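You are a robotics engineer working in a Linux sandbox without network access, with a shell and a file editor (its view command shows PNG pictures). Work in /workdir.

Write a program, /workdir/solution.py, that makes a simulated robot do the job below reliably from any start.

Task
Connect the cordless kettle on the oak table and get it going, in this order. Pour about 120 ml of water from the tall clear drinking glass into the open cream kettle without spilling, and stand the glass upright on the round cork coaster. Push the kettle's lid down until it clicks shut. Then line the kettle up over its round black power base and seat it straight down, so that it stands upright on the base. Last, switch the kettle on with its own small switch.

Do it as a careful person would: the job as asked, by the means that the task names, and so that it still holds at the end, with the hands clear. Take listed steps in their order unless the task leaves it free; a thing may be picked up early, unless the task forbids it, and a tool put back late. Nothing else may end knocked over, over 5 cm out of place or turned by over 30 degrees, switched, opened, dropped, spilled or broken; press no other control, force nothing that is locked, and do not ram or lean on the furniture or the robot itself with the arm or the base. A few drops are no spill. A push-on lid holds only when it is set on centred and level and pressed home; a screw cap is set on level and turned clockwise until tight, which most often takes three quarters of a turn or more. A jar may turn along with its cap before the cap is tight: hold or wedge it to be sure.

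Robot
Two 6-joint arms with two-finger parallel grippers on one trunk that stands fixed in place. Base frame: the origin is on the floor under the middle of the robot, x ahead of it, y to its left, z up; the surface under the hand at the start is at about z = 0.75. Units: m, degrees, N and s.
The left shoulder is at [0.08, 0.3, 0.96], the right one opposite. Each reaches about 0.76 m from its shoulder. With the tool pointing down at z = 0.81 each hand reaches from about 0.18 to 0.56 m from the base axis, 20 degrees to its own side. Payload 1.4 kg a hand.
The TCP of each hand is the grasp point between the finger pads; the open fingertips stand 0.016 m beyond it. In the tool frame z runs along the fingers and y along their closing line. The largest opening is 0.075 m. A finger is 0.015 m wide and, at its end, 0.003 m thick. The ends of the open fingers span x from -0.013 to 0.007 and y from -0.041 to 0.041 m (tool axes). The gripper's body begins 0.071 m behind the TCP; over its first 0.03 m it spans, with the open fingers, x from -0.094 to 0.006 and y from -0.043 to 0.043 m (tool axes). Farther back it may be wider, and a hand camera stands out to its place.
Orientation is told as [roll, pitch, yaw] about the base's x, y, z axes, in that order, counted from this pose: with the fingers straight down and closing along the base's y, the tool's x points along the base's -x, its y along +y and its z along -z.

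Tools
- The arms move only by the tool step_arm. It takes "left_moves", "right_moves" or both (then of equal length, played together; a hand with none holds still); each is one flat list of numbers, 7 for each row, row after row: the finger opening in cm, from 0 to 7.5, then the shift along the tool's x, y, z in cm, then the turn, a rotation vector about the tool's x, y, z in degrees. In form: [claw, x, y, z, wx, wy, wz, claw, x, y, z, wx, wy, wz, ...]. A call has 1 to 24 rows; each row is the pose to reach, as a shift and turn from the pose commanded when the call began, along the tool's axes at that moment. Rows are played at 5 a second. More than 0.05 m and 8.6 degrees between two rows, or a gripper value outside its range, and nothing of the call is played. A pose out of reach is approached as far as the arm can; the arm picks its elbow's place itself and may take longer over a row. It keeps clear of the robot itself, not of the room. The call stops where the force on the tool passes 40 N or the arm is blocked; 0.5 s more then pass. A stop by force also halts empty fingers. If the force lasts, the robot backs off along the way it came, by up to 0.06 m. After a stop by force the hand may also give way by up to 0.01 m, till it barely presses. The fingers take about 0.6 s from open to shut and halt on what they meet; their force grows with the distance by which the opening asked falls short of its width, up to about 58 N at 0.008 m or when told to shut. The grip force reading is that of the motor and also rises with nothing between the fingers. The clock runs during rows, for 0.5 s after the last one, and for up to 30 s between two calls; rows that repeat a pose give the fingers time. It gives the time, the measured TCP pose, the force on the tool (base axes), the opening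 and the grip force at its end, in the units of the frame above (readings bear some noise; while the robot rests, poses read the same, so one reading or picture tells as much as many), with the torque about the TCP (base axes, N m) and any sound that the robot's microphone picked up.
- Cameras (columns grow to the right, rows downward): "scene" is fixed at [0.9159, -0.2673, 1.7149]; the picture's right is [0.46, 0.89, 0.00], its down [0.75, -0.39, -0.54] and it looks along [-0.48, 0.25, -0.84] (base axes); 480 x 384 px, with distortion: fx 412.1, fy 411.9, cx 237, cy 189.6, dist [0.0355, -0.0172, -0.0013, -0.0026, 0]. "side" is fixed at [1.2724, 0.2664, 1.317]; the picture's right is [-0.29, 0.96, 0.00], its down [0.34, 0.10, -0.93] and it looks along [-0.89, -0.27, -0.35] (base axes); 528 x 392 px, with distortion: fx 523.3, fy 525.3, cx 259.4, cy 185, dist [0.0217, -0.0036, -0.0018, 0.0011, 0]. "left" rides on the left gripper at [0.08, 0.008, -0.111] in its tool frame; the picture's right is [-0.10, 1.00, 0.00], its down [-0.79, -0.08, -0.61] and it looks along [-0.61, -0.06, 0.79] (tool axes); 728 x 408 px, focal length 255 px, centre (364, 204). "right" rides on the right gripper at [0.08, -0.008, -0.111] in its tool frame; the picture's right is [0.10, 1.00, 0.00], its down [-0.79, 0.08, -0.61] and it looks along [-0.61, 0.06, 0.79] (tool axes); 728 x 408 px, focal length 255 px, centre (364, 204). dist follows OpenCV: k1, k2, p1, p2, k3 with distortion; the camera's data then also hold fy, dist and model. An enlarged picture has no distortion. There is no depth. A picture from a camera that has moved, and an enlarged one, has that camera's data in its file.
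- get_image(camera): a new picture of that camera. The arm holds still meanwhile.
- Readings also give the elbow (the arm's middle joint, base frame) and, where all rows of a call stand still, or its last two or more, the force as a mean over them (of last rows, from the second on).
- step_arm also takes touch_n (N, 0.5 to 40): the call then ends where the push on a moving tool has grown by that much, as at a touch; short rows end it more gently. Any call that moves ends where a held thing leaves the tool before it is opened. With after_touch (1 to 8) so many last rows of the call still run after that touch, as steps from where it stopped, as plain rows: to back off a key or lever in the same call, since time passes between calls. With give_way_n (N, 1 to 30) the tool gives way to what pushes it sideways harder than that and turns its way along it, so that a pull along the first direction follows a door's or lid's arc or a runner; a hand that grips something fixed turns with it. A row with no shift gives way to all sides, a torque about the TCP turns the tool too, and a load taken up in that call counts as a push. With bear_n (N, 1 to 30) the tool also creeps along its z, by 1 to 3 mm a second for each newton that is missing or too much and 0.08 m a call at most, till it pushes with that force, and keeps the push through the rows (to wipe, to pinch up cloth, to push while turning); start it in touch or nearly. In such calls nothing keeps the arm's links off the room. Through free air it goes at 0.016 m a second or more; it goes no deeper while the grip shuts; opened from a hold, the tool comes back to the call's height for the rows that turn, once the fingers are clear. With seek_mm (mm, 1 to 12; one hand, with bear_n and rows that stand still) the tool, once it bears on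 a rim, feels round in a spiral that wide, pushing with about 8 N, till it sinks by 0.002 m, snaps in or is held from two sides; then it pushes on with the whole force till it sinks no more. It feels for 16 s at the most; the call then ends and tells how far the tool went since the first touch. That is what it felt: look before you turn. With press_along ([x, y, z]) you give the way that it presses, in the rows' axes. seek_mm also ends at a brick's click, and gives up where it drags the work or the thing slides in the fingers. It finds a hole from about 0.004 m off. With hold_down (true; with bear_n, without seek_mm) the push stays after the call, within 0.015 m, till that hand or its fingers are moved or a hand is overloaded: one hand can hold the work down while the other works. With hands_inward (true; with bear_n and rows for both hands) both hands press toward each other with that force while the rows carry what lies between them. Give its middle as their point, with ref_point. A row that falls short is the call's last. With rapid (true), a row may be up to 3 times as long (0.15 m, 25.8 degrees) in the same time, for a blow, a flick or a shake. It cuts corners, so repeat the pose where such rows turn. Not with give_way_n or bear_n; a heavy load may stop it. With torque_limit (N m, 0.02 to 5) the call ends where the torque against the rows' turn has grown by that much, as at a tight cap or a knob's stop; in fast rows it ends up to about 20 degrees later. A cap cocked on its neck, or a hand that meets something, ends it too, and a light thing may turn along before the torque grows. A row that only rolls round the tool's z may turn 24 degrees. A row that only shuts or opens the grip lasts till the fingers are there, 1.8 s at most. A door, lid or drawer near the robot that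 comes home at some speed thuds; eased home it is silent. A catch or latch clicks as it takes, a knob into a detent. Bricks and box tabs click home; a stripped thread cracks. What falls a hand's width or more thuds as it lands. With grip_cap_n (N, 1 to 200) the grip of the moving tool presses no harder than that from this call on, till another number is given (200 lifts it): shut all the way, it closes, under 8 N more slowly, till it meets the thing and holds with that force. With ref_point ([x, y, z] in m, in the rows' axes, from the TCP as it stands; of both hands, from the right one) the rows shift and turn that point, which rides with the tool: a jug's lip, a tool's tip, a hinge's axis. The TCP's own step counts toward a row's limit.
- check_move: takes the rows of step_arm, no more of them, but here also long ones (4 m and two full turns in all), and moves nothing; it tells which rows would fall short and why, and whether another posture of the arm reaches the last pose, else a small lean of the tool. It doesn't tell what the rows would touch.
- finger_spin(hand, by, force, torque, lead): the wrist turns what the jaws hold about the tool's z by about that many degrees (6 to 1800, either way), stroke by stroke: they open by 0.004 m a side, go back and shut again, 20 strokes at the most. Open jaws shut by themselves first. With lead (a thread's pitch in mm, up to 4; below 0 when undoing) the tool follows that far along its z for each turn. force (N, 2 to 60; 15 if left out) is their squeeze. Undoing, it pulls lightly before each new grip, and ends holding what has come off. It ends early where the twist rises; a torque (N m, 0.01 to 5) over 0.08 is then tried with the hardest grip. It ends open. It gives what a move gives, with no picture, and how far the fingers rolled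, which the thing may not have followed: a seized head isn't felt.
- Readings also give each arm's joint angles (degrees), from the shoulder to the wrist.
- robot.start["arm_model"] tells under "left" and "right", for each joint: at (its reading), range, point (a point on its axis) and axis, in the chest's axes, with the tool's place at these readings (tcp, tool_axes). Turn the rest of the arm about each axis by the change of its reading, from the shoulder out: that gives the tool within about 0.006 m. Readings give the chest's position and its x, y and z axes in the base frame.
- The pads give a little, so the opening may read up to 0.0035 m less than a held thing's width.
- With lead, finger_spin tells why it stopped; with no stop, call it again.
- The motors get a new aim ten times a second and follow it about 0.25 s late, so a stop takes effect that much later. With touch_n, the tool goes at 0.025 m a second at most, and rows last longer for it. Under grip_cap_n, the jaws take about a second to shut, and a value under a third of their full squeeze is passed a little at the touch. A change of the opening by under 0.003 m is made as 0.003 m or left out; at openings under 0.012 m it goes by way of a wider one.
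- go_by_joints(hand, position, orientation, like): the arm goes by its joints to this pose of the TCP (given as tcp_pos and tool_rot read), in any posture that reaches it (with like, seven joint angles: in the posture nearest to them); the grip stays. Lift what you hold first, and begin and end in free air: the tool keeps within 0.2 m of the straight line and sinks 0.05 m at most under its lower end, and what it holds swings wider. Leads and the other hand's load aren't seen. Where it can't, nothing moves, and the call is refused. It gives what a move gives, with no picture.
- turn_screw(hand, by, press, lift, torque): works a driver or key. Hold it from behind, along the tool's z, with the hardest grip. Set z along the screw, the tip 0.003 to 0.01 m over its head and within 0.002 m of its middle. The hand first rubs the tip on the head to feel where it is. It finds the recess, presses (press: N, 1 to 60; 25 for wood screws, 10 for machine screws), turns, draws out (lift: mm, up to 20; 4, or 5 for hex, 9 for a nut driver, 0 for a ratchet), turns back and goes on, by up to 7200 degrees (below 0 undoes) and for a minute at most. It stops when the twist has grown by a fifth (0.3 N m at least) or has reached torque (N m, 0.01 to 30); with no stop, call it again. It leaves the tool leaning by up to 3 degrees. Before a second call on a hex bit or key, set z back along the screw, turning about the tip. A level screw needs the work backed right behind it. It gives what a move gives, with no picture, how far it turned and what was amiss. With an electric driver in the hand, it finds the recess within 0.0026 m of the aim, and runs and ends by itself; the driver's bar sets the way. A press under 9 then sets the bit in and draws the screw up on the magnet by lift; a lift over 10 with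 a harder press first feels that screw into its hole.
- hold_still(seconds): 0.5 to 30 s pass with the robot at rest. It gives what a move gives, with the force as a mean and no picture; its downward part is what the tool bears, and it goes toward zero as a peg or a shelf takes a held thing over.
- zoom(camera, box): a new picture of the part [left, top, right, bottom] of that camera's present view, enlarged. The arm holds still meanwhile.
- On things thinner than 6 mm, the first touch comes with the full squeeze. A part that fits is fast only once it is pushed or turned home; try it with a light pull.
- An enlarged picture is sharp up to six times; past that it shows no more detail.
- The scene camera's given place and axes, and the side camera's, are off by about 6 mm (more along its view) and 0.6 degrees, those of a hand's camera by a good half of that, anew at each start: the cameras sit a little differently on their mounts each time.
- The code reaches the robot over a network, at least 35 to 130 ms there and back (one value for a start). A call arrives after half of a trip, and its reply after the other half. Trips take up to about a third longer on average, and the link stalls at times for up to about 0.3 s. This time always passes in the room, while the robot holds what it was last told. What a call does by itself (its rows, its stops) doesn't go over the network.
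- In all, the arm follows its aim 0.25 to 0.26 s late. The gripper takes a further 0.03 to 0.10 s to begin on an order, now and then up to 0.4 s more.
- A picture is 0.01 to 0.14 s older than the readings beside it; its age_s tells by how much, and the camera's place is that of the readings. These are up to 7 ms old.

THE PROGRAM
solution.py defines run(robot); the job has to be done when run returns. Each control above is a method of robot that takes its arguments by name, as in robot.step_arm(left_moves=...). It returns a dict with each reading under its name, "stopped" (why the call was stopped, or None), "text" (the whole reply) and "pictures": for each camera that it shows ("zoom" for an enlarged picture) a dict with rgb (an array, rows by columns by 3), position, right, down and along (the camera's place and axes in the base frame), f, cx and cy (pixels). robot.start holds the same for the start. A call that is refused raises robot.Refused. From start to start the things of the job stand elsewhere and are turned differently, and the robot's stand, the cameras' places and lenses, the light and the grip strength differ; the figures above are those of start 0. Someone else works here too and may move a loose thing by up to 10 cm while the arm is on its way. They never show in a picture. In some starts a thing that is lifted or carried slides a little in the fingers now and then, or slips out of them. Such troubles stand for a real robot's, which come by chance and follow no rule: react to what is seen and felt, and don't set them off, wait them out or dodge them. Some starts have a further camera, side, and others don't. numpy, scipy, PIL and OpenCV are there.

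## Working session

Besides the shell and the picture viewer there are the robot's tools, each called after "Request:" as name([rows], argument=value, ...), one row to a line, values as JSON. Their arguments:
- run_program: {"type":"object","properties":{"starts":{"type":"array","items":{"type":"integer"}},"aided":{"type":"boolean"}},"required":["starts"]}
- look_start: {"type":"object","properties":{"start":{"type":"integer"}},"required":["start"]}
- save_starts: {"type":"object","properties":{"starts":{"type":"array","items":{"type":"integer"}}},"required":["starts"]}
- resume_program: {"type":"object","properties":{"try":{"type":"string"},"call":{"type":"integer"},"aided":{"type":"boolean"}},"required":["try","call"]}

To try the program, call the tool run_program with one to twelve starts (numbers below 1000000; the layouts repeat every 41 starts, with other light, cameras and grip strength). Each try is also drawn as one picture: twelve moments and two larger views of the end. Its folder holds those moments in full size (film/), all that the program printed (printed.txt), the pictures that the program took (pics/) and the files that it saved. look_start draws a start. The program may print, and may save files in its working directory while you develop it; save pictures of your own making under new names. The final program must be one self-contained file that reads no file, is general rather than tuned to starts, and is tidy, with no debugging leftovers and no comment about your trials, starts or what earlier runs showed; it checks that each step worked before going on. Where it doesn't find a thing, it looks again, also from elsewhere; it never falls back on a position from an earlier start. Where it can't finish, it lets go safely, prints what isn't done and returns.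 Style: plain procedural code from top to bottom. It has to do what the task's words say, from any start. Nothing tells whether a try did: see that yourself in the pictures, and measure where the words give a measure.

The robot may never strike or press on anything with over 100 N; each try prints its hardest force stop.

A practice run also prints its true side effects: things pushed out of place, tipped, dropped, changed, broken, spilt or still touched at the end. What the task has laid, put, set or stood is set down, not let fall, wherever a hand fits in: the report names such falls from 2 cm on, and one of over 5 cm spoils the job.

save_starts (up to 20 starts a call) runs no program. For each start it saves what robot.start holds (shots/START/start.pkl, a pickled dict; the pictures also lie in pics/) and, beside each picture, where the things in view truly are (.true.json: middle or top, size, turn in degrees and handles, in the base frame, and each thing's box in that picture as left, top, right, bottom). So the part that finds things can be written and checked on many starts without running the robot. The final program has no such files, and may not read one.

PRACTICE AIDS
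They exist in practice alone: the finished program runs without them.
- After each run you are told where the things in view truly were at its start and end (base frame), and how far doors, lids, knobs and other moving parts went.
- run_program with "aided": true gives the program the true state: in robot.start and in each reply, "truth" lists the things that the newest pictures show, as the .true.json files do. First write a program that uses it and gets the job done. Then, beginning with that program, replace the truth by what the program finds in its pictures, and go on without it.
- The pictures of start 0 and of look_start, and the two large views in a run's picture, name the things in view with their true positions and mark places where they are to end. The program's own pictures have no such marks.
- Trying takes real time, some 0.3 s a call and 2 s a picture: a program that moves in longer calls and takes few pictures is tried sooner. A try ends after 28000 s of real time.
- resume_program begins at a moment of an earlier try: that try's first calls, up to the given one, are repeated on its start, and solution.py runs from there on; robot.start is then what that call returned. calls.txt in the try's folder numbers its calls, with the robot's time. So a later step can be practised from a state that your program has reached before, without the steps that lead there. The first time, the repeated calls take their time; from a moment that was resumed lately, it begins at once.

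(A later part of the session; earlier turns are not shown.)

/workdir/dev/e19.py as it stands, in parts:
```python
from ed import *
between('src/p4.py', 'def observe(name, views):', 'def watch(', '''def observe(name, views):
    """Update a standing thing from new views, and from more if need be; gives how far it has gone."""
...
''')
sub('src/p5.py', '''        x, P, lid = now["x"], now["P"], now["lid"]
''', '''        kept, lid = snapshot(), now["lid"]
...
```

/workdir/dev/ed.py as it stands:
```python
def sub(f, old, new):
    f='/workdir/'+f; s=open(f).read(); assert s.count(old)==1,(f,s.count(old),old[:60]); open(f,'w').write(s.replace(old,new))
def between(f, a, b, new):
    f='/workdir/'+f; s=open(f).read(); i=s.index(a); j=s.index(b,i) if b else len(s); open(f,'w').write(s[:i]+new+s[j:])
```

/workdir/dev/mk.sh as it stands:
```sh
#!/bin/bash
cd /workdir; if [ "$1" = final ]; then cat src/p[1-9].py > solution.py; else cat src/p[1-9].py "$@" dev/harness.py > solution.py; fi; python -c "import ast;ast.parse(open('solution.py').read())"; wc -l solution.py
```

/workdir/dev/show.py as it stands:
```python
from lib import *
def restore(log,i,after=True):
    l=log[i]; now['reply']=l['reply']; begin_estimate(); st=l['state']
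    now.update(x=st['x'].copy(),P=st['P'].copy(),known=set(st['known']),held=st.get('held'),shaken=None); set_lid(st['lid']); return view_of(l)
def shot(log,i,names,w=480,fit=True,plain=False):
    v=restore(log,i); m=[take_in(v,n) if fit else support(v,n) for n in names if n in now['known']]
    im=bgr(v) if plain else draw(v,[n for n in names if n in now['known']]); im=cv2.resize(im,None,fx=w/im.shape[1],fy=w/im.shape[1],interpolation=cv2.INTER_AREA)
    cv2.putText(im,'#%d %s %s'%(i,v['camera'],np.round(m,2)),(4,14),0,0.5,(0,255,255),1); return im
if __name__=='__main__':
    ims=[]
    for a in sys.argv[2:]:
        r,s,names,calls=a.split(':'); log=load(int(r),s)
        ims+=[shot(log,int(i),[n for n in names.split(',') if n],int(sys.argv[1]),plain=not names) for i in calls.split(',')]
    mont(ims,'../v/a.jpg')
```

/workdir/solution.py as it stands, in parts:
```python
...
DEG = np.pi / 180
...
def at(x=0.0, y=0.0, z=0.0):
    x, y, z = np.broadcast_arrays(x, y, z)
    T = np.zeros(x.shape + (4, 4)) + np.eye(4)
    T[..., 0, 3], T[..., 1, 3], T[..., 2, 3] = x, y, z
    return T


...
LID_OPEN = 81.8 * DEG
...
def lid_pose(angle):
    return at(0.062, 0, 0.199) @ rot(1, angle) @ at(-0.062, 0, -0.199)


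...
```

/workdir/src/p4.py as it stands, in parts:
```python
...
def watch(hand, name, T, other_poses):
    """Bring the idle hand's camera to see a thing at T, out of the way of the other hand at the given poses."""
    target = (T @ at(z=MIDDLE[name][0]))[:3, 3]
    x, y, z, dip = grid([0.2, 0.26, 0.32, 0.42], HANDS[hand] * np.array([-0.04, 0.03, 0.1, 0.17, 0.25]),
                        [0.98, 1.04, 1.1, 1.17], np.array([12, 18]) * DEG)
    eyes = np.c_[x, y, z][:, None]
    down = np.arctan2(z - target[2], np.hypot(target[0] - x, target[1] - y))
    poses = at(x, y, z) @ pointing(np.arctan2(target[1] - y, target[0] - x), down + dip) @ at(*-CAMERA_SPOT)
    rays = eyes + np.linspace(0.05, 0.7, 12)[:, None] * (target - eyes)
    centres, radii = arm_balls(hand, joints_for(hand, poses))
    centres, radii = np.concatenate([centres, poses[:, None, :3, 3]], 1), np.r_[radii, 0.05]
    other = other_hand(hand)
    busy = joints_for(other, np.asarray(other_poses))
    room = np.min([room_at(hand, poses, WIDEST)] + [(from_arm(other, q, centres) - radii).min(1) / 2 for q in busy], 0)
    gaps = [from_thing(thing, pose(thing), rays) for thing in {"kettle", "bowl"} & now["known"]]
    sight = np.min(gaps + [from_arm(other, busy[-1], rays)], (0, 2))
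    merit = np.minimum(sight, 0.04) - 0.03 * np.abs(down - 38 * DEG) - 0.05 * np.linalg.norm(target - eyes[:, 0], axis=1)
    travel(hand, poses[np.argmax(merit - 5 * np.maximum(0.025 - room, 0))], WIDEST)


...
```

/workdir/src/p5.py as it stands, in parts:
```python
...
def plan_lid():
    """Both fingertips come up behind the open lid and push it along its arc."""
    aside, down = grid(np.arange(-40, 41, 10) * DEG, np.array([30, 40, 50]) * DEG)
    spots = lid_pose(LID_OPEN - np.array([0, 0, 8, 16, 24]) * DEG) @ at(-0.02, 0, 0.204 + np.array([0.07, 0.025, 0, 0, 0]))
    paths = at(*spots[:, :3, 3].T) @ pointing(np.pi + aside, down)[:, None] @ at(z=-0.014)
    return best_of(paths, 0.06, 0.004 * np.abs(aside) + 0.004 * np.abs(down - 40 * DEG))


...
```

```bash
cd /workdir/dev; cat > e20.py <<'EOF'
from ed import *
sub('src/p4.py', '''    merit = np.minimum(sight, 0.04) - 0.03 * np.abs(down - 38 * DEG) - 0.05 * np.linalg.norm(target - eyes[:, 0], axis=1)
''', '''    distance = np.linalg.norm(target - eyes[:, 0], axis=1)
    merit = np.minimum(sight, 0.04) - 0.03 * np.abs(down - 38 * DEG) - 0.05 * distance
''')
sub('src/p5.py', '''    spots = lid_pose(LID_OPEN - np.array([0, 0, 8, 16, 24]) * DEG) @ at(-0.02, 0, 0.204 + np.array([0.07, 0.025, 0, 0, 0]))
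''', '''    lids = lid_pose(LID_OPEN - np.array([0, 0, 8, 16, 24]) * DEG)
    spots = lids @ at(-0.02, 0, 0.204 + np.array([0.07, 0.025, 0, 0, 0]))
''')
EOF
python e20.py; cd ..; awk 'length>120{print FILENAME": "FNR": "length}' src/p*.py; dev/mk.sh dev/x_mix.py; python -m pyflakes solution.py 2>&1 | head
```

```text
2001 solution.py
python3.13: No module named pyflakes
```

Request:
run_program(starts=[8,35,4,33,1,3,5,10,11,12,13,15], aided=true)

```text
start 8: the program ran to its end; ended at 307 s after 226 calls; force stops 0; side effects: none; picture: runs/031_start8/film.png
truly, at the start (base frame, m): tall glass middle [0.486, -0.117, 0.838], turned -151.0 degrees; kettle middle [0.523, 0.041, 0.848], turned 172.0 degrees; coaster middle [0.581, -0.295, 0.753], turned -94.0 degrees; kettle lid middle [0.501, 0.043, 1.006], turned to 81.8 degrees (shut 0.0, open 82.0); kettle base top [0.545, 0.313, 0.767], turned 65.0 degrees; kettle switch middle [0.512, 0.14, 0.772], turned to 0.0 degrees (shut 0.0, open 14.0); sugar bowl lid middle [0.43, -0.31, 0.826], turned 90.0 degrees; sugar bowl middle [0.43, -0.31, 0.782], turned 90.0 degrees; kettle base middle [0.545, 0.313, 0.761], turned 65.0 degrees; kettle base cord middle [0.468, 0.498, 0.773]; kettle plug middle [0.42, 0.558, 0.89], turned 0.0 degrees; water jug middle [0.45, -0.55, 0.855], turned 120.0 degrees; upholstery button middle [0.675, -0.34, 0.758], turned 90.0 degrees; upholstery button middle [0.67, -0.45, 0.758], turned 90.0 degrees; upholstery button middle [0.72, -0.4, 0.758], turned 90.0 degrees; iron plug middle [0.67, 0.558, 0.89], turned 0.0 degrees
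truly, at the end (base frame, m): tall glass middle [0.574, -0.293, 0.844], turned 125.0 degrees; kettle middle [0.53, 0.288, 0.864], turned -124.0 degrees; coaster middle [0.581, -0.295, 0.753], turned -94.0 degrees; kettle lid middle [0.546, 0.311, 0.965], turned to -0.0 degrees (shut 0.0, open 82.0); kettle base top [0.545, 0.313, 0.767], turned 65.0 degrees; kettle switch middle [0.438, 0.323, 0.779], turned to 14.0 degrees (shut 0.0, open 14.0); sugar bowl lid middle [0.43, -0.31, 0.826], turned 90.0 degrees; sugar bowl middle [0.43, -0.31, 0.782], turned 90.0 degrees; kettle plug middle [0.42, 0.558, 0.89], turned 0.0 degrees; water jug middle [0.45, -0.55, 0.855], turned 120.0 degrees; kettle base cord middle [0.469, 0.498, 0.773]; kettle base middle [0.545, 0.313, 0.761], turned 65.0 degrees
truly, parts that move: kettle lid turns from 0 (shut) to 82 (open) degrees: 81.8 at the start, -0 to 81.9 on the way, -0 at the end; kettle switch turns from 0 (shut) to 14 (open) degrees: 0 at the start, 0 to 14 on the way, 14 at the end; dial turns from 0 (shut) to 355 (open) degrees: 0 at the start, 0 to 0 on the way, 0 at the end; iron heat dial turns from 0 (shut) to 270 (open) degrees: 0 at the start, 0 to 0 on the way, 0 at the end
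dev True make_handy 0.1
dev shift kettle 50 mm 121 deg
Trouble with pouring the water into the kettle: the kettle has been moved.
Poured about 121 ml.
Trouble with seating the kettle on its base: dev drop.
All steps are done.
calls 226 sim 306.7 real 1161 cpu 66

start 35: the program ran to its end; ended at 613 s after 451 calls; force stops 0; side effects: none; picture: runs/031_start35/film.png
truly, at the start (base frame, m): tall glass middle [0.406, -0.14, 0.838], turned -165.0 degrees; kettle middle [0.527, 0.016, 0.848], turned -171.0 degrees; coaster middle [0.585, -0.234, 0.753], turned 73.0 degrees; kettle lid middle [0.506, 0.013, 1.006], turned to 81.8 degrees (shut 0.0, open 82.0); kettle base top [0.44, 0.246, 0.767], turned 99.0 degrees; kettle switch middle [0.489, 0.108, 0.772], turned to 0.0 degrees (shut 0.0, open 14.0); sugar bowl lid middle [0.43, -0.31, 0.826], turned 90.0 degrees; sugar bowl middle [0.43, -0.31, 0.782], turned 90.0 degrees; kettle base middle [0.44, 0.246, 0.761], turned 99.0 degrees; kettle base cord middle [0.395, 0.45, 0.779]; kettle plug middle [0.42, 0.558, 0.89], turned 0.0 degrees; water jug middle [0.45, -0.55, 0.855], turned 120.0 degrees; upholstery button middle [0.675, -0.34, 0.758], turned 90.0 degrees; upholstery button middle [0.67, -0.45, 0.758], turned 90.0 degrees; upholstery button middle [0.72, -0.4, 0.758], turned 90.0 degrees; iron plug middle [0.67, 0.558, 0.89], turned 0.0 degrees
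truly, at the end (base frame, m): tall glass middle [0.585, -0.238, 0.844], turned 130.0 degrees; kettle middle [0.421, 0.226, 0.864], turned -135.0 degrees; coaster middle [0.586, -0.234, 0.753], turned 73.0 degrees; kettle lid middle [0.441, 0.245, 0.965], turned to -0.0 degrees (shut 0.0, open 82.0); kettle base top [0.443, 0.248, 0.767], turned 98.0 degrees; kettle switch middle [0.337, 0.276, 0.779], turned to 14.0 degrees (shut 0.0, open 14.0); sugar bowl lid middle [0.43, -0.31, 0.826], turned 90.0 degrees; sugar bowl middle [0.43, -0.31, 0.782], turned 90.0 degrees; kettle plug middle [0.42, 0.558, 0.89], turned 0.0 degrees; kettle base cord middle [0.397, 0.452, 0.778]; kettle base middle [0.443, 0.248, 0.761], turned 98.0 degrees; water jug middle [0.45, -0.55, 0.855], turned 120.0 degrees
truly, parts that move: kettle lid turns from 0 (shut) to 82 (open) degrees: 81.8 at the start, -0 to 81.9 on the way, -0 at the end; kettle switch turns from 0 (shut) to 14 (open) degrees: 0 at the start, 0 to 14 on the way, 14 at the end; dial turns from 0 (shut) to 355 (open) degrees: 0 at the start, 0 to 0 on the way, 0 at the end; iron heat dial turns from 0 (shut) to 270 (open) degrees: 0 at the start, 0 to 0 on the way, 0 at the end
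dev True take_glass 0.08
dev shift glass 51 mm 65 deg
Trouble with pouring the water into the kettle: the glass has been moved.
Poured about 127 ml.
Trouble with seating the kettle on its base: dev drop.
All steps are done.
calls 451 sim 613.4 real 1661 cpu 124

start 4: the program ran to its end; ended at 300 s after 240 calls; force stops 0; side effects: none; picture: runs/031_start4/film.png
truly, at the start (base frame, m): tall glass middle [0.568, -0.156, 0.838], turned 10.0 degrees; kettle middle [0.526, -0.002, 0.848], turned 10.0 degrees; coaster middle [0.668, -0.271, 0.753], turned 95.0 degrees; kettle lid middle [0.547, 0.003, 1.006], turned to 81.8 degrees (shut 0.0, open 82.0); kettle base top [0.491, 0.348, 0.767], turned 58.0 degrees; kettle switch middle [0.566, -0.093, 0.772], turned to 0.0 degrees (shut 0.0, open 14.0); sugar bowl lid middle [0.48, -0.36, 0.826], turned 90.0 degrees; sugar bowl middle [0.48, -0.36, 0.782], turned 90.0 degrees; kettle base middle [0.491, 0.348, 0.761], turned 58.0 degrees; kettle plug middle [0.47, 0.508, 0.89], turned 0.0 degrees; kettle base cord middle [0.448, 0.48, 0.776]; water jug middle [0.5, -0.6, 0.855], turned 120.0 degrees; upholstery button middle [0.725, -0.39, 0.758], turned 90.0 degrees; iron plug middle [0.72, 0.508, 0.89], turned 0.0 degrees; upholstery button middle [0.72, -0.5, 0.758], turned 90.0 degrees; upholstery button middle [0.77, -0.45, 0.758], turned 90.0 degrees
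truly, at the end (base frame, m): tall glass middle [0.665, -0.27, 0.844], turned -39.0 degrees; kettle middle [0.476, 0.321, 0.864], turned -119.0 degrees; coaster middle [0.668, -0.271, 0.753], turned 95.0 degrees; kettle lid middle [0.49, 0.345, 0.965], turned to -0.0 degrees (shut 0.0, open 82.0); kettle base top [0.491, 0.348, 0.767], turned 58.0 degrees; kettle switch middle [0.381, 0.346, 0.779], turned to 14.0 degrees (shut 0.0, open 14.0); kettle plug middle [0.47, 0.508, 0.89], turned 0.0 degrees; sugar bowl lid middle [0.48, -0.36, 0.826], turned 90.0 degrees; sugar bowl middle [0.48, -0.36, 0.782], turned 90.0 degrees; kettle base middle [0.491, 0.348, 0.761], turned 58.0 degrees; kettle base cord middle [0.448, 0.479, 0.776]
truly, parts that move: kettle lid turns from 0 (shut) to 82 (open) degrees: 81.8 at the start, -0 to 81.9 on the way, -0 at the end; kettle switch turns from 0 (shut) to 14 (open) degrees: 0 at the start, 0 to 14 on the way, 14 at the end; iron heat dial turns from 0 (shut) to 270 (open) degrees: 0 at the start, 0 to 0 on the way, 0 at the end
dev True stand_glass 0.06
Poured about 119 ml.
dev shift coaster 79 mm 232 deg
Trouble with seating the kettle on its base: dev drop.
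All steps are done.
calls 240 sim 300.0 real 1068 cpu 60

start 33: the program ran to its end; ended at 336 s after 243 calls; force stops 0; side effects: none; picture: runs/031_start33/film.png
truly, at the start (base frame, m): tall glass middle [0.388, -0.167, 0.838], turned 58.0 degrees; kettle middle [0.485, 0.006, 0.848], turned -4.0 degrees; coaster middle [0.566, -0.181, 0.753], turned 174.0 degrees; kettle lid middle [0.507, 0.005, 1.006], turned to 81.8 degrees (shut 0.0, open 82.0); kettle base top [0.452, 0.348, 0.767], turned 3.0 degrees; kettle switch middle [0.502, -0.092, 0.772], turned to 0.0 degrees (shut 0.0, open 14.0); sugar bowl lid middle [0.38, -0.36, 0.826], turned 90.0 degrees; sugar bowl middle [0.38, -0.36, 0.782], turned 90.0 degrees; kettle base middle [0.452, 0.348, 0.761], turned 3.0 degrees; kettle plug middle [0.37, 0.508, 0.89], turned 0.0 degrees; kettle base cord middle [0.458, 0.467, 0.779]; upholstery button middle [0.625, -0.39, 0.758], turned 90.0 degrees; iron plug middle [0.62, 0.508, 0.89], turned 0.0 degrees; water jug middle [0.4, -0.6, 0.855], turned 120.0 degrees; upholstery button middle [0.62, -0.5, 0.758], turned 90.0 degrees; upholstery button middle [0.67, -0.45, 0.758], turned 90.0 degrees
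truly, at the end (base frame, m): tall glass middle [0.564, -0.181, 0.844], turned 22.0 degrees; kettle middle [0.428, 0.212, 0.862], turned 177.0 degrees; coaster middle [0.566, -0.181, 0.753], turned 174.0 degrees; kettle lid middle [0.451, 0.185, 0.96], turned to -0.0 degrees (shut 0.0, open 82.0); kettle base top [0.452, 0.348, 0.767], turned 3.0 degrees; kettle switch middle [0.411, 0.325, 0.811], turned to -0.0 degrees (shut 0.0, open 14.0); sugar bowl lid middle [0.38, -0.36, 0.826], turned 90.0 degrees; kettle plug middle [0.37, 0.508, 0.89], turned 0.0 degrees; sugar bowl middle [0.38, -0.36, 0.782], turned 90.0 degrees; kettle base middle [0.452, 0.348, 0.761], turned 3.0 degrees; kettle base cord middle [0.458, 0.467, 0.779]; water jug middle [0.4, -0.6, 0.855], turned 120.0 degrees
truly, parts that move: kettle lid turns from 0 (shut) to 82 (open) degrees: 81.8 at the start, -0 to 81.9 on the way, -0 at the end; kettle switch turns from 0 (shut) to 14 (open) degrees: 0 at the start, 0 to 0 on the way, -0 at the end; iron heat dial turns from 0 (shut) to 270 (open) degrees: 0 at the start, 0 to 0 on the way, 0 at the end; spray bottle trigger turns from 0 (shut) to 20 (open) degrees: -0 at the start, -0 to -0 on the way, -0 at the end
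dev False seat_kettle2 0.125
Poured about 116 ml.
dev shift kettle 47 mm 47 deg
Trouble with seating the kettle on its base: the kettle has been moved.
Trouble with seating the kettle on its base: dev drop.
Trouble with seating the kettle on its base: the base is not where it was.
Trouble with seating the kettle on its base: not found: base.
Trouble with seating the kettle on its base: not found: base.
Not done: seating the kettle on its base; switching the kettle on.
calls 243 sim 335.6 real 1057 cpu 75

start 1: the program ran to its end; ended at 312 s after 242 calls; force stops 0; side effects: none; picture: runs/031_start1/film.png
truly, at the start (base frame, m): tall glass middle [0.3, -0.296, 0.838], turned -166.0 degrees; kettle middle [0.437, -0.112, 0.848], turned 0.0 degrees; coaster middle [0.484, -0.305, 0.753], turned -172.0 degrees; kettle lid middle [0.459, -0.112, 1.006], turned to 81.8 degrees (shut 0.0, open 82.0); kettle base top [0.428, 0.279, 0.767], turned 98.0 degrees; kettle switch middle [0.461, -0.209, 0.772], turned to 0.0 degrees (shut 0.0, open 14.0); kettle base middle [0.428, 0.279, 0.761], turned 98.0 degrees; sugar bowl lid middle [0.33, -0.41, 0.826], turned 90.0 degrees; sugar bowl middle [0.33, -0.41, 0.782], turned 90.0 degrees; kettle plug middle [0.32, 0.458, 0.89], turned 0.0 degrees; kettle base cord middle [0.311, 0.416, 0.775]; iron plug middle [0.57, 0.458, 0.89], turned 0.0 degrees; upholstery button middle [0.575, -0.44, 0.758], turned 90.0 degrees; upholstery button middle [0.62, -0.5, 0.758], turned 90.0 degrees; upholstery button middle [0.57, -0.55, 0.758], turned 90.0 degrees; armrest cover middle [0.72, -0.216, 0.765], its own corners [[0.844, -0.373, 0.765], [0.843, -0.079, 0.765], [0.616, -0.069, 0.769], [0.616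, -0.361, 0.766]], 100% lying open
truly, at the end (base frame, m): tall glass middle [0.487, -0.311, 0.844], turned -98.0 degrees; kettle middle [0.408, 0.253, 0.864], turned -129.0 degrees; coaster middle [0.484, -0.305, 0.753], turned -172.0 degrees; kettle lid middle [0.426, 0.274, 0.965], turned to -0.0 degrees (shut 0.0, open 82.0); kettle base top [0.428, 0.279, 0.767], turned 98.0 degrees; kettle switch middle [0.319, 0.295, 0.779], turned to 14.0 degrees (shut 0.0, open 14.0); kettle plug middle [0.32, 0.458, 0.89], turned 0.0 degrees; sugar bowl lid middle [0.33, -0.41, 0.826], turned 90.0 degrees; sugar bowl middle [0.33, -0.41, 0.782], turned 90.0 degrees; kettle base cord middle [0.311, 0.416, 0.775]; kettle base middle [0.428, 0.279, 0.761], turned 98.0 degrees; iron plug middle [0.57, 0.458, 0.89], turned 0.0 degrees
truly, parts that move: kettle lid turns from 0 (shut) to 82 (open) degrees: 81.8 at the start, -0 to 81.9 on the way, -0 at the end; kettle switch turns from 0 (shut) to 14 (open) degrees: 0 at the start, 0 to 14 on the way, 14 at the end; iron heat dial turns from 0 (shut) to 270 (open) degrees: 0 at the start, 0 to 0 on the way, 0 at the end
dev True shut_lid 0.1
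Poured about 117 ml.
dev shift kettle 64 mm 161 deg
Trouble with seating the kettle on its base: dev drop.
All steps are done.
calls 242 sim 311.6 real 1153 cpu 55

start 3: the program ran to its end; ended at 287 s after 216 calls; force stops 0; side effects: none; picture: runs/031_start3/film.png
truly, at the start (base frame, m): tall glass middle [0.393, -0.133, 0.838], turned -177.0 degrees; kettle middle [0.531, 0.001, 0.848], turned 3.0 degrees; coaster middle [0.578, -0.216, 0.753], turned -17.0 degrees; kettle lid middle [0.553, 0.003, 1.006], turned to 81.8 degrees (shut 0.0, open 82.0); kettle base top [0.431, 0.411, 0.767], turned -150.0 degrees; kettle switch middle [0.56, -0.094, 0.772], turned to 0.0 degrees (shut 0.0, open 14.0); sugar bowl lid middle [0.43, -0.31, 0.826], turned 90.0 degrees; sugar bowl middle [0.43, -0.31, 0.782], turned 90.0 degrees; kettle base cord middle [0.381, 0.441, 0.791]; kettle base middle [0.431, 0.411, 0.761], turned -150.0 degrees; kettle plug middle [0.42, 0.558, 0.89], turned 0.0 degrees; water jug middle [0.45, -0.55, 0.855], turned 120.0 degrees; upholstery button middle [0.675, -0.34, 0.758], turned 90.0 degrees; upholstery button middle [0.72, -0.4, 0.758], turned 90.0 degrees; iron plug middle [0.67, 0.558, 0.89], turned 0.0 degrees; dial middle [0.6, -0.63, 0.798], turned to 0.0 degrees (shut 0.0, open 355.0)
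truly, at the end (base frame, m): tall glass middle [0.579, -0.22, 0.844], turned 106.0 degrees; kettle middle [0.425, 0.38, 0.866], turned -112.0 degrees; coaster middle [0.578, -0.216, 0.753], turned -17.0 degrees; kettle lid middle [0.439, 0.402, 0.968], turned to -0.0 degrees (shut 0.0, open 82.0); kettle base top [0.431, 0.411, 0.767], turned -150.0 degrees; kettle switch middle [0.325, 0.397, 0.784], turned to 14.0 degrees (shut 0.0, open 14.0); sugar bowl lid middle [0.43, -0.31, 0.826], turned 90.0 degrees; sugar bowl middle [0.43, -0.31, 0.782], turned 90.0 degrees; kettle base cord middle [0.381, 0.444, 0.785]; kettle plug middle [0.42, 0.558, 0.89], turned 0.0 degrees; kettle base middle [0.431, 0.411, 0.761], turned -150.0 degrees; water jug middle [0.45, -0.55, 0.855], turned 120.0 degrees
truly, parts that move: kettle lid turns from 0 (shut) to 82 (open) degrees: 81.8 at the start, -0 to 81.9 on the way, -0 at the end; kettle switch turns from 0 (shut) to 14 (open) degrees: 0 at the start, 0 to 14 on the way, 14 at the end; dial turns from 0 (shut) to 355 (open) degrees: 0 at the start, 0 to 0 on the way, 0 at the end; iron heat dial turns from 0 (shut) to 270 (open) degrees: 0 at the start, 0 to 0 on the way, 0 at the end
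dev True seat_kettle2 0.0
Poured about 118 ml.
dev shift kettle 54 mm 86 deg
Trouble with seating the kettle on its base: the kettle has been moved.
All steps are done.
calls 216 sim 286.5 real 850 cpu 56

start 5: the program ran to its end; ended at 351 s after 247 calls; force stops 0; side effects: none; picture: runs/031_start5/film.png
truly, at the start (base frame, m): tall glass middle [0.491, -0.224, 0.838], turned -97.0 degrees; kettle middle [0.557, -0.059, 0.848], turned 7.0 degrees; coaster middle [0.616, -0.227, 0.753], turned 16.0 degrees; kettle lid middle [0.579, -0.056, 1.006], turned to 81.8 degrees (shut 0.0, open 82.0); kettle base top [0.602, 0.279, 0.767], turned 102.0 degrees; kettle switch middle [0.593, -0.152, 0.772], turned to 0.0 degrees (shut 0.0, open 14.0); kettle base cord middle [0.497, 0.417, 0.775]; kettle plug middle [0.52, 0.458, 0.89], turned 0.0 degrees; kettle base middle [0.602, 0.279, 0.761], turned 102.0 degrees; sugar bowl lid middle [0.53, -0.41, 0.826], turned 90.0 degrees; sugar bowl middle [0.53, -0.41, 0.782], turned 90.0 degrees; iron plug middle [0.77, 0.458, 0.89], turned 0.0 degrees; water jug middle [0.55, -0.65, 0.855], turned 120.0 degrees
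truly, at the end (base frame, m): tall glass middle [0.616, -0.23, 0.844], turned -123.0 degrees; kettle middle [0.581, 0.256, 0.864], turned -130.0 degrees; coaster middle [0.616, -0.227, 0.753], turned 16.0 degrees; kettle lid middle [0.599, 0.277, 0.965], turned to -0.0 degrees (shut 0.0, open 82.0); kettle base top [0.602, 0.279, 0.767], turned 102.0 degrees; kettle switch middle [0.492, 0.299, 0.779], turned to 14.0 degrees (shut 0.0, open 14.0); kettle plug middle [0.52, 0.458, 0.89], turned 0.0 degrees; sugar bowl lid middle [0.53, -0.41, 0.826], turned 90.0 degrees; kettle base cord middle [0.497, 0.417, 0.775]; sugar bowl middle [0.53, -0.41, 0.782], turned 90.0 degrees
truly, parts that move: kettle lid turns from 0 (shut) to 82 (open) degrees: 81.8 at the start, -0 to 81.9 on the way, -0 at the end; kettle switch turns from 0 (shut) to 14 (open) degrees: 0 at the start, 0 to 14 on the way, 14 at the end; iron heat dial turns from 0 (shut) to 270 (open) degrees: 0 at the start, 0 to 0 on the way, 0 at the end
dev False take_glass 0.06
dev shift glass 73 mm 282 deg
Trouble with pouring the water into the kettle: the glass has been moved.
Poured about 124 ml.
Trouble with seating the kettle on its base: dev drop.
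All steps are done.
calls 247 sim 350.5 real 1131 cpu 60

start 10: the program ran to its end; ended at 291 s after 220 calls; force stops 0; side effects: none; picture: runs/031_start10/film.png
truly, at the start (base frame, m): tall glass middle [0.473, -0.222, 0.838], turned -160.0 degrees; kettle middle [0.555, -0.06, 0.848], turned 175.0 degrees; coaster middle [0.62, -0.245, 0.753], turned 95.0 degrees; kettle lid middle [0.533, -0.059, 1.006], turned to 81.8 degrees (shut 0.0, open 82.0); kettle base top [0.535, 0.26, 0.767], turned 11.0 degrees; kettle switch middle [0.54, 0.038, 0.772], turned to 0.0 degrees (shut 0.0, open 14.0); kettle base middle [0.535, 0.26, 0.761], turned 11.0 degrees; sugar bowl lid middle [0.48, -0.36, 0.826], turned 90.0 degrees; sugar bowl middle [0.48, -0.36, 0.782], turned 90.0 degrees; kettle plug middle [0.47, 0.508, 0.89], turned 0.0 degrees; kettle base cord middle [0.546, 0.421, 0.783]; water jug middle [0.5, -0.6, 0.855], turned 120.0 degrees; iron plug middle [0.72, 0.508, 0.89], turned 0.0 degrees; upholstery button middle [0.725, -0.39, 0.758], turned 90.0 degrees
truly, at the end (base frame, m): tall glass middle [0.618, -0.243, 0.844], turned 166.0 degrees; kettle middle [0.517, 0.237, 0.864], turned -129.0 degrees; coaster middle [0.62, -0.245, 0.753], turned 95.0 degrees; kettle lid middle [0.535, 0.258, 0.965], turned to -0.0 degrees (shut 0.0, open 82.0); kettle base top [0.535, 0.26, 0.767], turned 11.0 degrees; kettle switch middle [0.428, 0.279, 0.779], turned to 14.0 degrees (shut 0.0, open 14.0); sugar bowl lid middle [0.48, -0.36, 0.826], turned 90.0 degrees; kettle plug middle [0.47, 0.508, 0.89], turned 0.0 degrees; sugar bowl middle [0.48, -0.36, 0.782], turned 90.0 degrees; kettle base middle [0.535, 0.26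, 0.761], turned 11.0 degrees; kettle base cord middle [0.547, 0.421, 0.783]
truly, parts that move: kettle lid turns from 0 (shut) to 82 (open) degrees: 81.8 at the start, -0 to 81.8 on the way, -0 at the end; kettle switch turns from 0 (shut) to 14 (open) degrees: 0 at the start, 0 to 14 on the way, 14 at the end; iron heat dial turns from 0 (shut) to 270 (open) degrees: 0 at the start, 0 to 0 on the way, 0 at the end
dev True stand_glass 0.1
Poured about 117 ml.
dev shift coaster 58 mm 74 deg
Trouble with seating the kettle on its base: dev drop.
All steps are done.
calls 220 sim 291.0 real 1009 cpu 65

start 11: the program ran to its end; ended at 273 s after 183 calls; force stops 0; side effects: none; picture: runs/031_start11/film.png
truly, at the start (base frame, m): tall glass middle [0.447, -0.252, 0.838], turned 32.0 degrees; kettle middle [0.458, -0.088, 0.848], turned 169.0 degrees; coaster middle [0.604, -0.29, 0.753], turned 170.0 degrees; kettle lid middle [0.437, -0.084, 1.006], turned to 81.8 degrees (shut 0.0, open 82.0); kettle base top [0.44, 0.253, 0.767], turned 61.0 degrees; kettle switch middle [0.454, 0.012, 0.772], turned to 0.0 degrees (shut 0.0, open 14.0); kettle base middle [0.44, 0.253, 0.761], turned 61.0 degrees; kettle plug middle [0.42, 0.458, 0.89], turned 0.0 degrees; kettle base cord middle [0.402, 0.417, 0.774]; sugar bowl lid middle [0.43, -0.41, 0.826], turned 90.0 degrees; sugar bowl middle [0.43, -0.41, 0.782], turned 90.0 degrees; iron plug middle [0.67, 0.458, 0.89], turned 0.0 degrees; water jug middle [0.45, -0.65, 0.855], turned 120.0 degrees; upholstery button middle [0.675, -0.44, 0.758], turned 90.0 degrees
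truly, at the end (base frame, m): tall glass middle [0.606, -0.291, 0.844], turned 39.0 degrees; kettle middle [0.419, 0.227, 0.864], turned -130.0 degrees; coaster middle [0.604, -0.29, 0.753], turned 170.0 degrees; kettle lid middle [0.438, 0.248, 0.965], turned to -0.0 degrees (shut 0.0, open 82.0); kettle base top [0.44, 0.253, 0.767], turned 61.0 degrees; kettle switch middle [0.331, 0.27, 0.779], turned to 14.0 degrees (shut 0.0, open 14.0); kettle plug middle [0.42, 0.458, 0.89], turned 0.0 degrees; sugar bowl lid middle [0.43, -0.41, 0.826], turned 90.0 degrees; kettle base cord middle [0.402, 0.417, 0.774]; sugar bowl middle [0.43, -0.41, 0.782], turned 90.0 degrees; kettle base middle [0.44, 0.253, 0.761], turned 61.0 degrees
truly, parts that move: kettle lid turns from 0 (shut) to 82 (open) degrees: 81.8 at the start, -0 to 81.9 on the way, -0 at the end; kettle switch turns from 0 (shut) to 14 (open) degrees: 0 at the start, 0 to 14 on the way, 14 at the end; iron heat dial turns from 0 (shut) to 270 (open) degrees: 0 at the start, 0 to 0 on the way, 0 at the end
dev False take_glass 0.0
dev shift glass 66 mm 55 deg
Trouble with pouring the water into the kettle: the glass has been moved.
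Poured about 117 ml.
All steps are done.
calls 183 sim 273.0 real 781 cpu 53

start 12: the program ran to its end; ended at 291 s after 213 calls; force stops 0; side effects: none; picture: runs/031_start12/film.png
truly, at the start (base frame, m): tall glass middle [0.391, -0.31, 0.838], turned -79.0 degrees; kettle middle [0.459, -0.045, 0.848], turned 60.0 degrees; coaster middle [0.554, -0.331, 0.753], turned -178.0 degrees; kettle lid middle [0.469, -0.026, 1.006], turned to 81.8 degrees (shut 0.0, open 82.0); kettle base top [0.538, 0.299, 0.767], turned -146.0 degrees; kettle switch middle [0.554, -0.072, 0.772], turned to 0.0 degrees (shut 0.0, open 14.0); kettle base cord middle [0.442, 0.33, 0.789]; kettle plug middle [0.42, 0.458, 0.89], turned 0.0 degrees; kettle base middle [0.538, 0.299, 0.761], turned -146.0 degrees; water jug middle [0.45, -0.65, 0.855], turned 120.0 degrees; sugar bowl lid middle [0.43, -0.41, 0.826], turned 90.0 degrees; sugar bowl middle [0.43, -0.41, 0.782], turned 90.0 degrees; iron plug middle [0.67, 0.458, 0.89], turned 0.0 degrees; spray bottle middle [0.42, -0.86, 0.885], turned 70.0 degrees; upholstery button middle [0.67, -0.55, 0.758], turned 90.0 degrees; upholstery button middle [0.675, -0.44, 0.758], turned 90.0 degrees
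truly, at the end (base frame, m): tall glass middle [0.554, -0.329, 0.844], turned -64.0 degrees; kettle middle [0.522, 0.272, 0.864], turned -124.0 degrees; coaster middle [0.554, -0.331, 0.753], turned -178.0 degrees; kettle lid middle [0.538, 0.295, 0.965], turned to -0.0 degrees (shut 0.0, open 82.0); kettle base top [0.539, 0.299, 0.767], turned -147.0 degrees; kettle switch middle [0.429, 0.306, 0.779], turned to 13.9 degrees (shut 0.0, open 14.0); kettle plug middle [0.42, 0.458, 0.89], turned 0.0 degrees; sugar bowl lid middle [0.43, -0.41, 0.826], turned 90.0 degrees; kettle base cord middle [0.443, 0.332, 0.786]; sugar bowl middle [0.43, -0.41, 0.782], turned 90.0 degrees; kettle base middle [0.539, 0.299, 0.761], turned -147.0 degrees
truly, parts that move: kettle lid turns from 0 (shut) to 82 (open) degrees: 81.8 at the start, -0 to 82 on the way, -0 at the end; kettle switch turns from 0 (shut) to 14 (open) degrees: 0 at the start, 0 to 13.9 on the way, 13.9 at the end; iron heat dial turns from 0 (shut) to 270 (open) degrees: 0 at the start, 0 to 0 on the way, 0 at the end
dev False stand_glass 0.08
Poured about 125 ml.
dev shift coaster 50 mm 341 deg
Trouble with seating the kettle on its base: dev drop.
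Trouble with seating the kettle on its base: the base is not where it was.
All steps are done.
calls 213 sim 290.9 real 1138 cpu 54

start 13: the program ran to its end; ended at 333 s after 210 calls; force stops 0; side effects: none; picture: runs/031_start13/film.png
truly, at the start (base frame, m): tall glass middle [0.574, -0.153, 0.838], turned -133.0 degrees; kettle middle [0.533, -0.003, 0.848], turned -174.0 degrees; coaster middle [0.662, -0.279, 0.753], turned 93.0 degrees; kettle lid middle [0.511, -0.006, 1.006], turned to 81.8 degrees (shut 0.0, open 82.0); kettle base top [0.549, 0.238, 0.767], turned 142.0 degrees; kettle switch middle [0.499, 0.091, 0.772], turned to 0.0 degrees (shut 0.0, open 14.0); kettle base cord middle [0.473, 0.369, 0.778]; sugar bowl lid middle [0.53, -0.41, 0.826], turned 90.0 degrees; kettle plug middle [0.52, 0.458, 0.89], turned 0.0 degrees; sugar bowl middle [0.53, -0.41, 0.782], turned 90.0 degrees; kettle base middle [0.549, 0.238, 0.761], turned 142.0 degrees; water jug middle [0.55, -0.65, 0.855], turned 120.0 degrees; iron plug middle [0.77, 0.458, 0.89], turned 0.0 degrees; upholstery button middle [0.775, -0.44, 0.758], turned 90.0 degrees
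truly, at the end (base frame, m): tall glass middle [0.573, -0.131, 0.838], turned -130.0 degrees; kettle middle [0.481, 0.045, 0.848], turned 97.0 degrees; coaster middle [0.662, -0.279, 0.753], turned 93.0 degrees; kettle lid middle [0.478, 0.066, 1.006], turned to 82.0 degrees (shut 0.0, open 82.0); kettle base top [0.549, 0.238, 0.767], turned 142.0 degrees; kettle switch middle [0.574, 0.081, 0.772], turned to 0.0 degrees (shut 0.0, open 14.0); kettle plug middle [0.52, 0.458, 0.89], turned 0.0 degrees; kettle base cord middle [0.473, 0.369, 0.778]; sugar bowl lid middle [0.53, -0.41, 0.826], turned 90.0 degrees; sugar bowl middle [0.53, -0.41, 0.782], turned 90.0 degrees; kettle base middle [0.549, 0.238, 0.761], turned 142.0 degrees
truly, parts that move: kettle lid turns from 0 (shut) to 82 (open) degrees: 81.8 at the start, 81.8 to 82 on the way, 82 at the end; kettle switch turns from 0 (shut) to 14 (open) degrees: 0 at the start, 0 to 0 on the way, 0 at the end; iron heat dial turns from 0 (shut) to 270 (open) degrees: 0 at the start, 0 to 0 on the way, 0 at the end
dev False make_handy 0.0
dev shift kettle 88 mm 193 deg
Trouble with pouring the water into the kettle: the kettle has been moved.
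Trouble with pouring the water into the kettle: the kettle is not where it was.
Trouble with pouring the water into the kettle: the kettle is not where it was.
Trouble with pouring the water into the kettle: the kettle is not where it was.
Trouble with pouring the water into the kettle: the kettle is not where it was.
Not done: pouring the water into the kettle; standing the glass on the coaster; shutting the lid; seating the kettle on its base; switching the kettle on.
calls 210 sim 333.4 real 598 cpu 99

start 15: the program ran to its end; ended at 593 s after 445 calls; force stops 0; side effects: none; picture: runs/031_start15/film.png
truly, at the start (base frame, m): tall glass middle [0.422, -0.278, 0.838], turned 69.0 degrees; kettle middle [0.494, -0.008, 0.848], turned -159.0 degrees; coaster middle [0.611, -0.333, 0.753], turned -83.0 degrees; kettle lid middle [0.474, -0.017, 1.006], turned to 81.8 degrees (shut 0.0, open 82.0); kettle base top [0.458, 0.318, 0.767], turned -162.0 degrees; kettle switch middle [0.437, 0.073, 0.772], turned to 0.0 degrees (shut 0.0, open 14.0); kettle base cord middle [0.382, 0.352, 0.786]; kettle base middle [0.458, 0.318, 0.761], turned -162.0 degrees; kettle plug middle [0.42, 0.458, 0.89], turned 0.0 degrees; sugar bowl lid middle [0.43, -0.41, 0.826], turned 90.0 degrees; sugar bowl middle [0.43, -0.41, 0.782], turned 90.0 degrees; water jug middle [0.45, -0.65, 0.855], turned 120.0 degrees; iron plug middle [0.67, 0.458, 0.89], turned 0.0 degrees; spray bottle middle [0.42, -0.86, 0.885], turned 70.0 degrees; upholstery button middle [0.675, -0.44, 0.758], turned 90.0 degrees; upholstery button middle [0.67, -0.55, 0.758], turned 90.0 degrees
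truly, at the end (base frame, m): tall glass middle [0.608, -0.333, 0.844], turned 76.0 degrees; kettle middle [0.449, 0.297, 0.864], turned -121.0 degrees; coaster middle [0.611, -0.333, 0.753], turned -83.0 degrees; kettle lid middle [0.464, 0.321, 0.965], turned to -0.0 degrees (shut 0.0, open 82.0); kettle base top [0.468, 0.32, 0.767], turned -163.0 degrees; kettle switch middle [0.355, 0.325, 0.779], turned to 13.9 degrees (shut 0.0, open 14.0); kettle plug middle [0.42, 0.458, 0.89], turned 0.0 degrees; kettle base cord middle [0.386, 0.355, 0.783]; sugar bowl lid middle [0.43, -0.41, 0.826], turned 90.0 degrees; sugar bowl middle [0.43, -0.41, 0.782], turned 90.0 degrees; kettle base middle [0.468, 0.32, 0.761], turned -163.0 degrees
truly, parts that move: kettle lid turns from 0 (shut) to 82 (open) degrees: 81.8 at the start, -0 to 81.9 on the way, -0 at the end; kettle switch turns from 0 (shut) to 14 (open) degrees: 0 at the start, 0 to 13.9 on the way, 13.9 at the end; iron heat dial turns from 0 (shut) to 270 (open) degrees: 0 at the start, 0 to 0 on the way, 0 at the end
dev False take_glass 0.08
dev shift glass 46 mm 242 deg
Trouble with pouring the water into the kettle: the glass has been moved.
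Poured about 118 ml.
Trouble with seating the kettle on its base: dev drop.
All steps are done.
calls 445 sim 593.1 real 1443 cpu 91
```

```bash
cd /workdir; sed -n '1,200p' runs/031_start13/trace.txt | grep -vE "learn_trim|water_level|find (base|coaster|glass|bowl)" | cut -c1-200 | sed -n '2,42p'
```

```text
#18 14s observe kettle 0mm le:0.37 ri:0.43 sc:0.30 est [0.575 0.002 0.75 ] y-174 t0.0 | true err [11.  2.] foot 0.750 y-174 t0.0 age 0
#18 14s see_lid 82
#23 38s find kettle True le:-0.08 ri:-0.30 sc:-0.42 sc:0.30 le:0.31 ri:0.39 est [0.572 0.003 0.75 ] y-174 t0.0 | true err [8. 3.] foot 0.750 y-174 t0.0 age 0
#23 38s observe kettle 86mm le:-0.08 ri:-0.30 sc:-0.42 sc:0.30 le:0.31 est [0.572 0.003 0.75 ] y-174 t0.0 | true err [8. 3.] foot 0.750 y-174 t0.0 age 0
#32 48s find kettle True le:0.34 ri:0.36 ri:0.41 sc:0.27 sc:0.29 est [0.572 0.003 0.75 ] y-175 t0.0 | true err [8. 3.] foot 0.750 y-174 t0.0 age 0
#34 57s observe kettle 1mm le:0.31 est [0.572 0.003 0.75 ] y-174 t0.0 | true err [7. 3.] foot 0.750 y-174 t0.0 age 0
#37 60s observe kettle 2mm le:0.21 est [0.573 0.004 0.75 ] y-174 t0.0 | true err [8. 4.] foot 0.750 y-174 t0.0 age 0
#39 62s observe kettle 1mm le:0.36 est [0.573 0.005 0.75 ] y-174 t0.0 | true err [8. 5.] foot 0.750 y-174 t0.0 age 0
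#41 64s observe kettle 1mm le:0.37 est [0.573 0.006 0.75 ] y-174 t0.0 | true err [8. 6.] foot 0.750 y-174 t0.0 age 0
#43 67s grasp left kettle grip [121.   1. 107.] down 44.9 roll 0.2 w 0.0227
#45 74s carry W 0.0 lag 3mm est [0.484 0.019 0.748] y96 t0.4 | true err [-5.  3.] foot 0.750 y104 t0.0 age 0
#48 78s let_go 
#50 78s observe kettle 30mm le:0.22 ri:0.40 le:0.20 ri:0.40 est [0.5   0.018 0.75 ] y104 t0.0 | true err [6. 2.] foot 0.750 y104 t0.0 age 0
#53 86s observe kettle 1mm le:0.23 est [0.5   0.018 0.75 ] y103 t0.0 | true err [6. 2.] foot 0.750 y104 t0.0 age 0
#55 88s observe kettle 2mm le:0.26 est [0.499 0.019 0.75 ] y104 t0.0 | true err [5. 2.] foot 0.750 y104 t0.0 age 0
#57 90s observe kettle 1mm le:0.32 est [0.498 0.018 0.75 ] y104 t0.0 | true err [5. 2.] foot 0.750 y104 t0.0 age 0
#59 92s observe kettle 0mm le:0.32 est [0.498 0.018 0.75 ] y103 t0.0 | true err [5. 2.] foot 0.750 y104 t0.0 age 0
#61 94s grasp left kettle grip [123.   1. 107.] down 30.2 roll -0.1 w 0.0227
#62 96s carry W 0.0 lag 9mm est [0.488 0.018 0.75 ] y95 t1.7 | true err [3. 4.] foot 0.749 y97 t1.0 age 0
#65 100s let_go 
#67 100s observe kettle 7mm le:0.25 ri:0.40 est [0.491 0.016 0.75 ] y97 t0.0 | true err [6. 2.] foot 0.750 y97 t0.0 age 0
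#72 112s observe glass 2mm ri:0.03 le:0.13 est [ 0.58  -0.151  0.75 ] y53 t0.0 | true err [6. 2.] foot 0.750 y-133 t0.0 age 0
#74 115s observe glass 1mm ri:0.42 est [ 0.578 -0.151  0.75 ] y53 t0.0 | true err [4. 2.] foot 0.750 y-133 t0.0 age 0
#76 117s observe glass 1mm ri:0.44 est [ 0.578 -0.151  0.75 ] y53 t0.0 | true err [4. 2.] foot 0.750 y-133 t0.0 age 0
#78 119s observe glass 1mm ri:0.49 est [ 0.578 -0.15   0.75 ] y53 t0.0 | true err [4. 3.] foot 0.750 y-133 t0.0 age 0
#80 122s grasp right glass grip [ 1. -0. 99.] down 24.2 roll 0.0 w 0.0589
#81 124s carry W 4.7 lag 44mm est [ 0.577 -0.149  0.775] y53 t0.8 | true err [4. 3.] foot 0.771 y-133 t1.0 age 0
#83 127s carry W 4.7 lag 24mm est [ 0.414 -0.169  0.811] y60 t0.3 | true err [5. 1.] foot 0.810 y-126 t0.0 age 0
#86 130s observe_held ri:0.00 le:0.52 grip [ 2. -0. 98.] down 23.8 roll 0.0 w 0.0589 est [ 0.413 -0.17   0.813] y60 t0.4 | true err [4. 0.] foot 0.809 y-126 t0.0 age 0
#87 130s level_in_hand 78.8 (expected 78.1)
#88 133s carry W 4.7 lag 28mm est [ 0.55  -0.102  0.836] y70 t1.1 | true err [3. 4.] foot 0.831 y-116 t1.0 age 0
#92 133s find kettle False ri:0.00 sc:0.00 le:0.02 ri:0.00 sc:0.01 ri:0.00 le:0.00 sc:-0.40 est [0.49  0.016 0.75 ] y97 t0.0 | true err [5. 2.] foot 0.750 y97 t0.0 age 0
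#92 133s observe RAISED RuntimeError('the kettle is not where it was') le:0.04 ri:0.00 sc:0.00 le:0.02 ri:0.00 sc:0.01 ri:0.00 le:0.00 sc:-0.40
#93 144s carry W 4.7 lag 36mm est [ 0.578 -0.146  0.79 ] y54 t0.7 | true err [4. 1.] foot 0.785 y-132 t0.0 age 0
#94 147s carry W 0.0 lag 3mm est [ 0.578 -0.145  0.753] y54 t0.1 | true err [4. 2.] foot 0.750 y-132 t0.0 age 0
#97 152s let_go 
#106 160s find kettle True le:0.34 ri:0.34 ri:0.40 sc:0.13 sc:0.00 est [0.491 0.015 0.75 ] y97 t0.0 | true err [6. 1.] foot 0.750 y97 t0.0 age 0
#109 170s observe glass 0mm ri:0.11 est [ 0.58  -0.144  0.75 ] y53 t0.0 | true err [6. 3.] foot 0.750 y-132 t0.0 age 0
#111 172s observe glass 1mm ri:0.39 est [ 0.579 -0.145  0.75 ] y53 t0.0 | true err [5. 2.] foot 0.750 y-132 t0.0 age 0
#113 174s observe glass 0mm ri:0.46 est [ 0.579 -0.145  0.75 ] y53 t0.0 | true err [5. 2.] foot 0.750 y-132 t0.0 age 0
#115 176s observe glass 1mm ri:0.58 est [ 0.579 -0.144  0.75 ] y53 t0.0 | true err [5. 3.] foot 0.750 y-132 t0.0 age 0
```

```bash
cd /workdir/dev; python show.py 700 31:13:kettle:89,90,91,92
```

```text
(no output)
```

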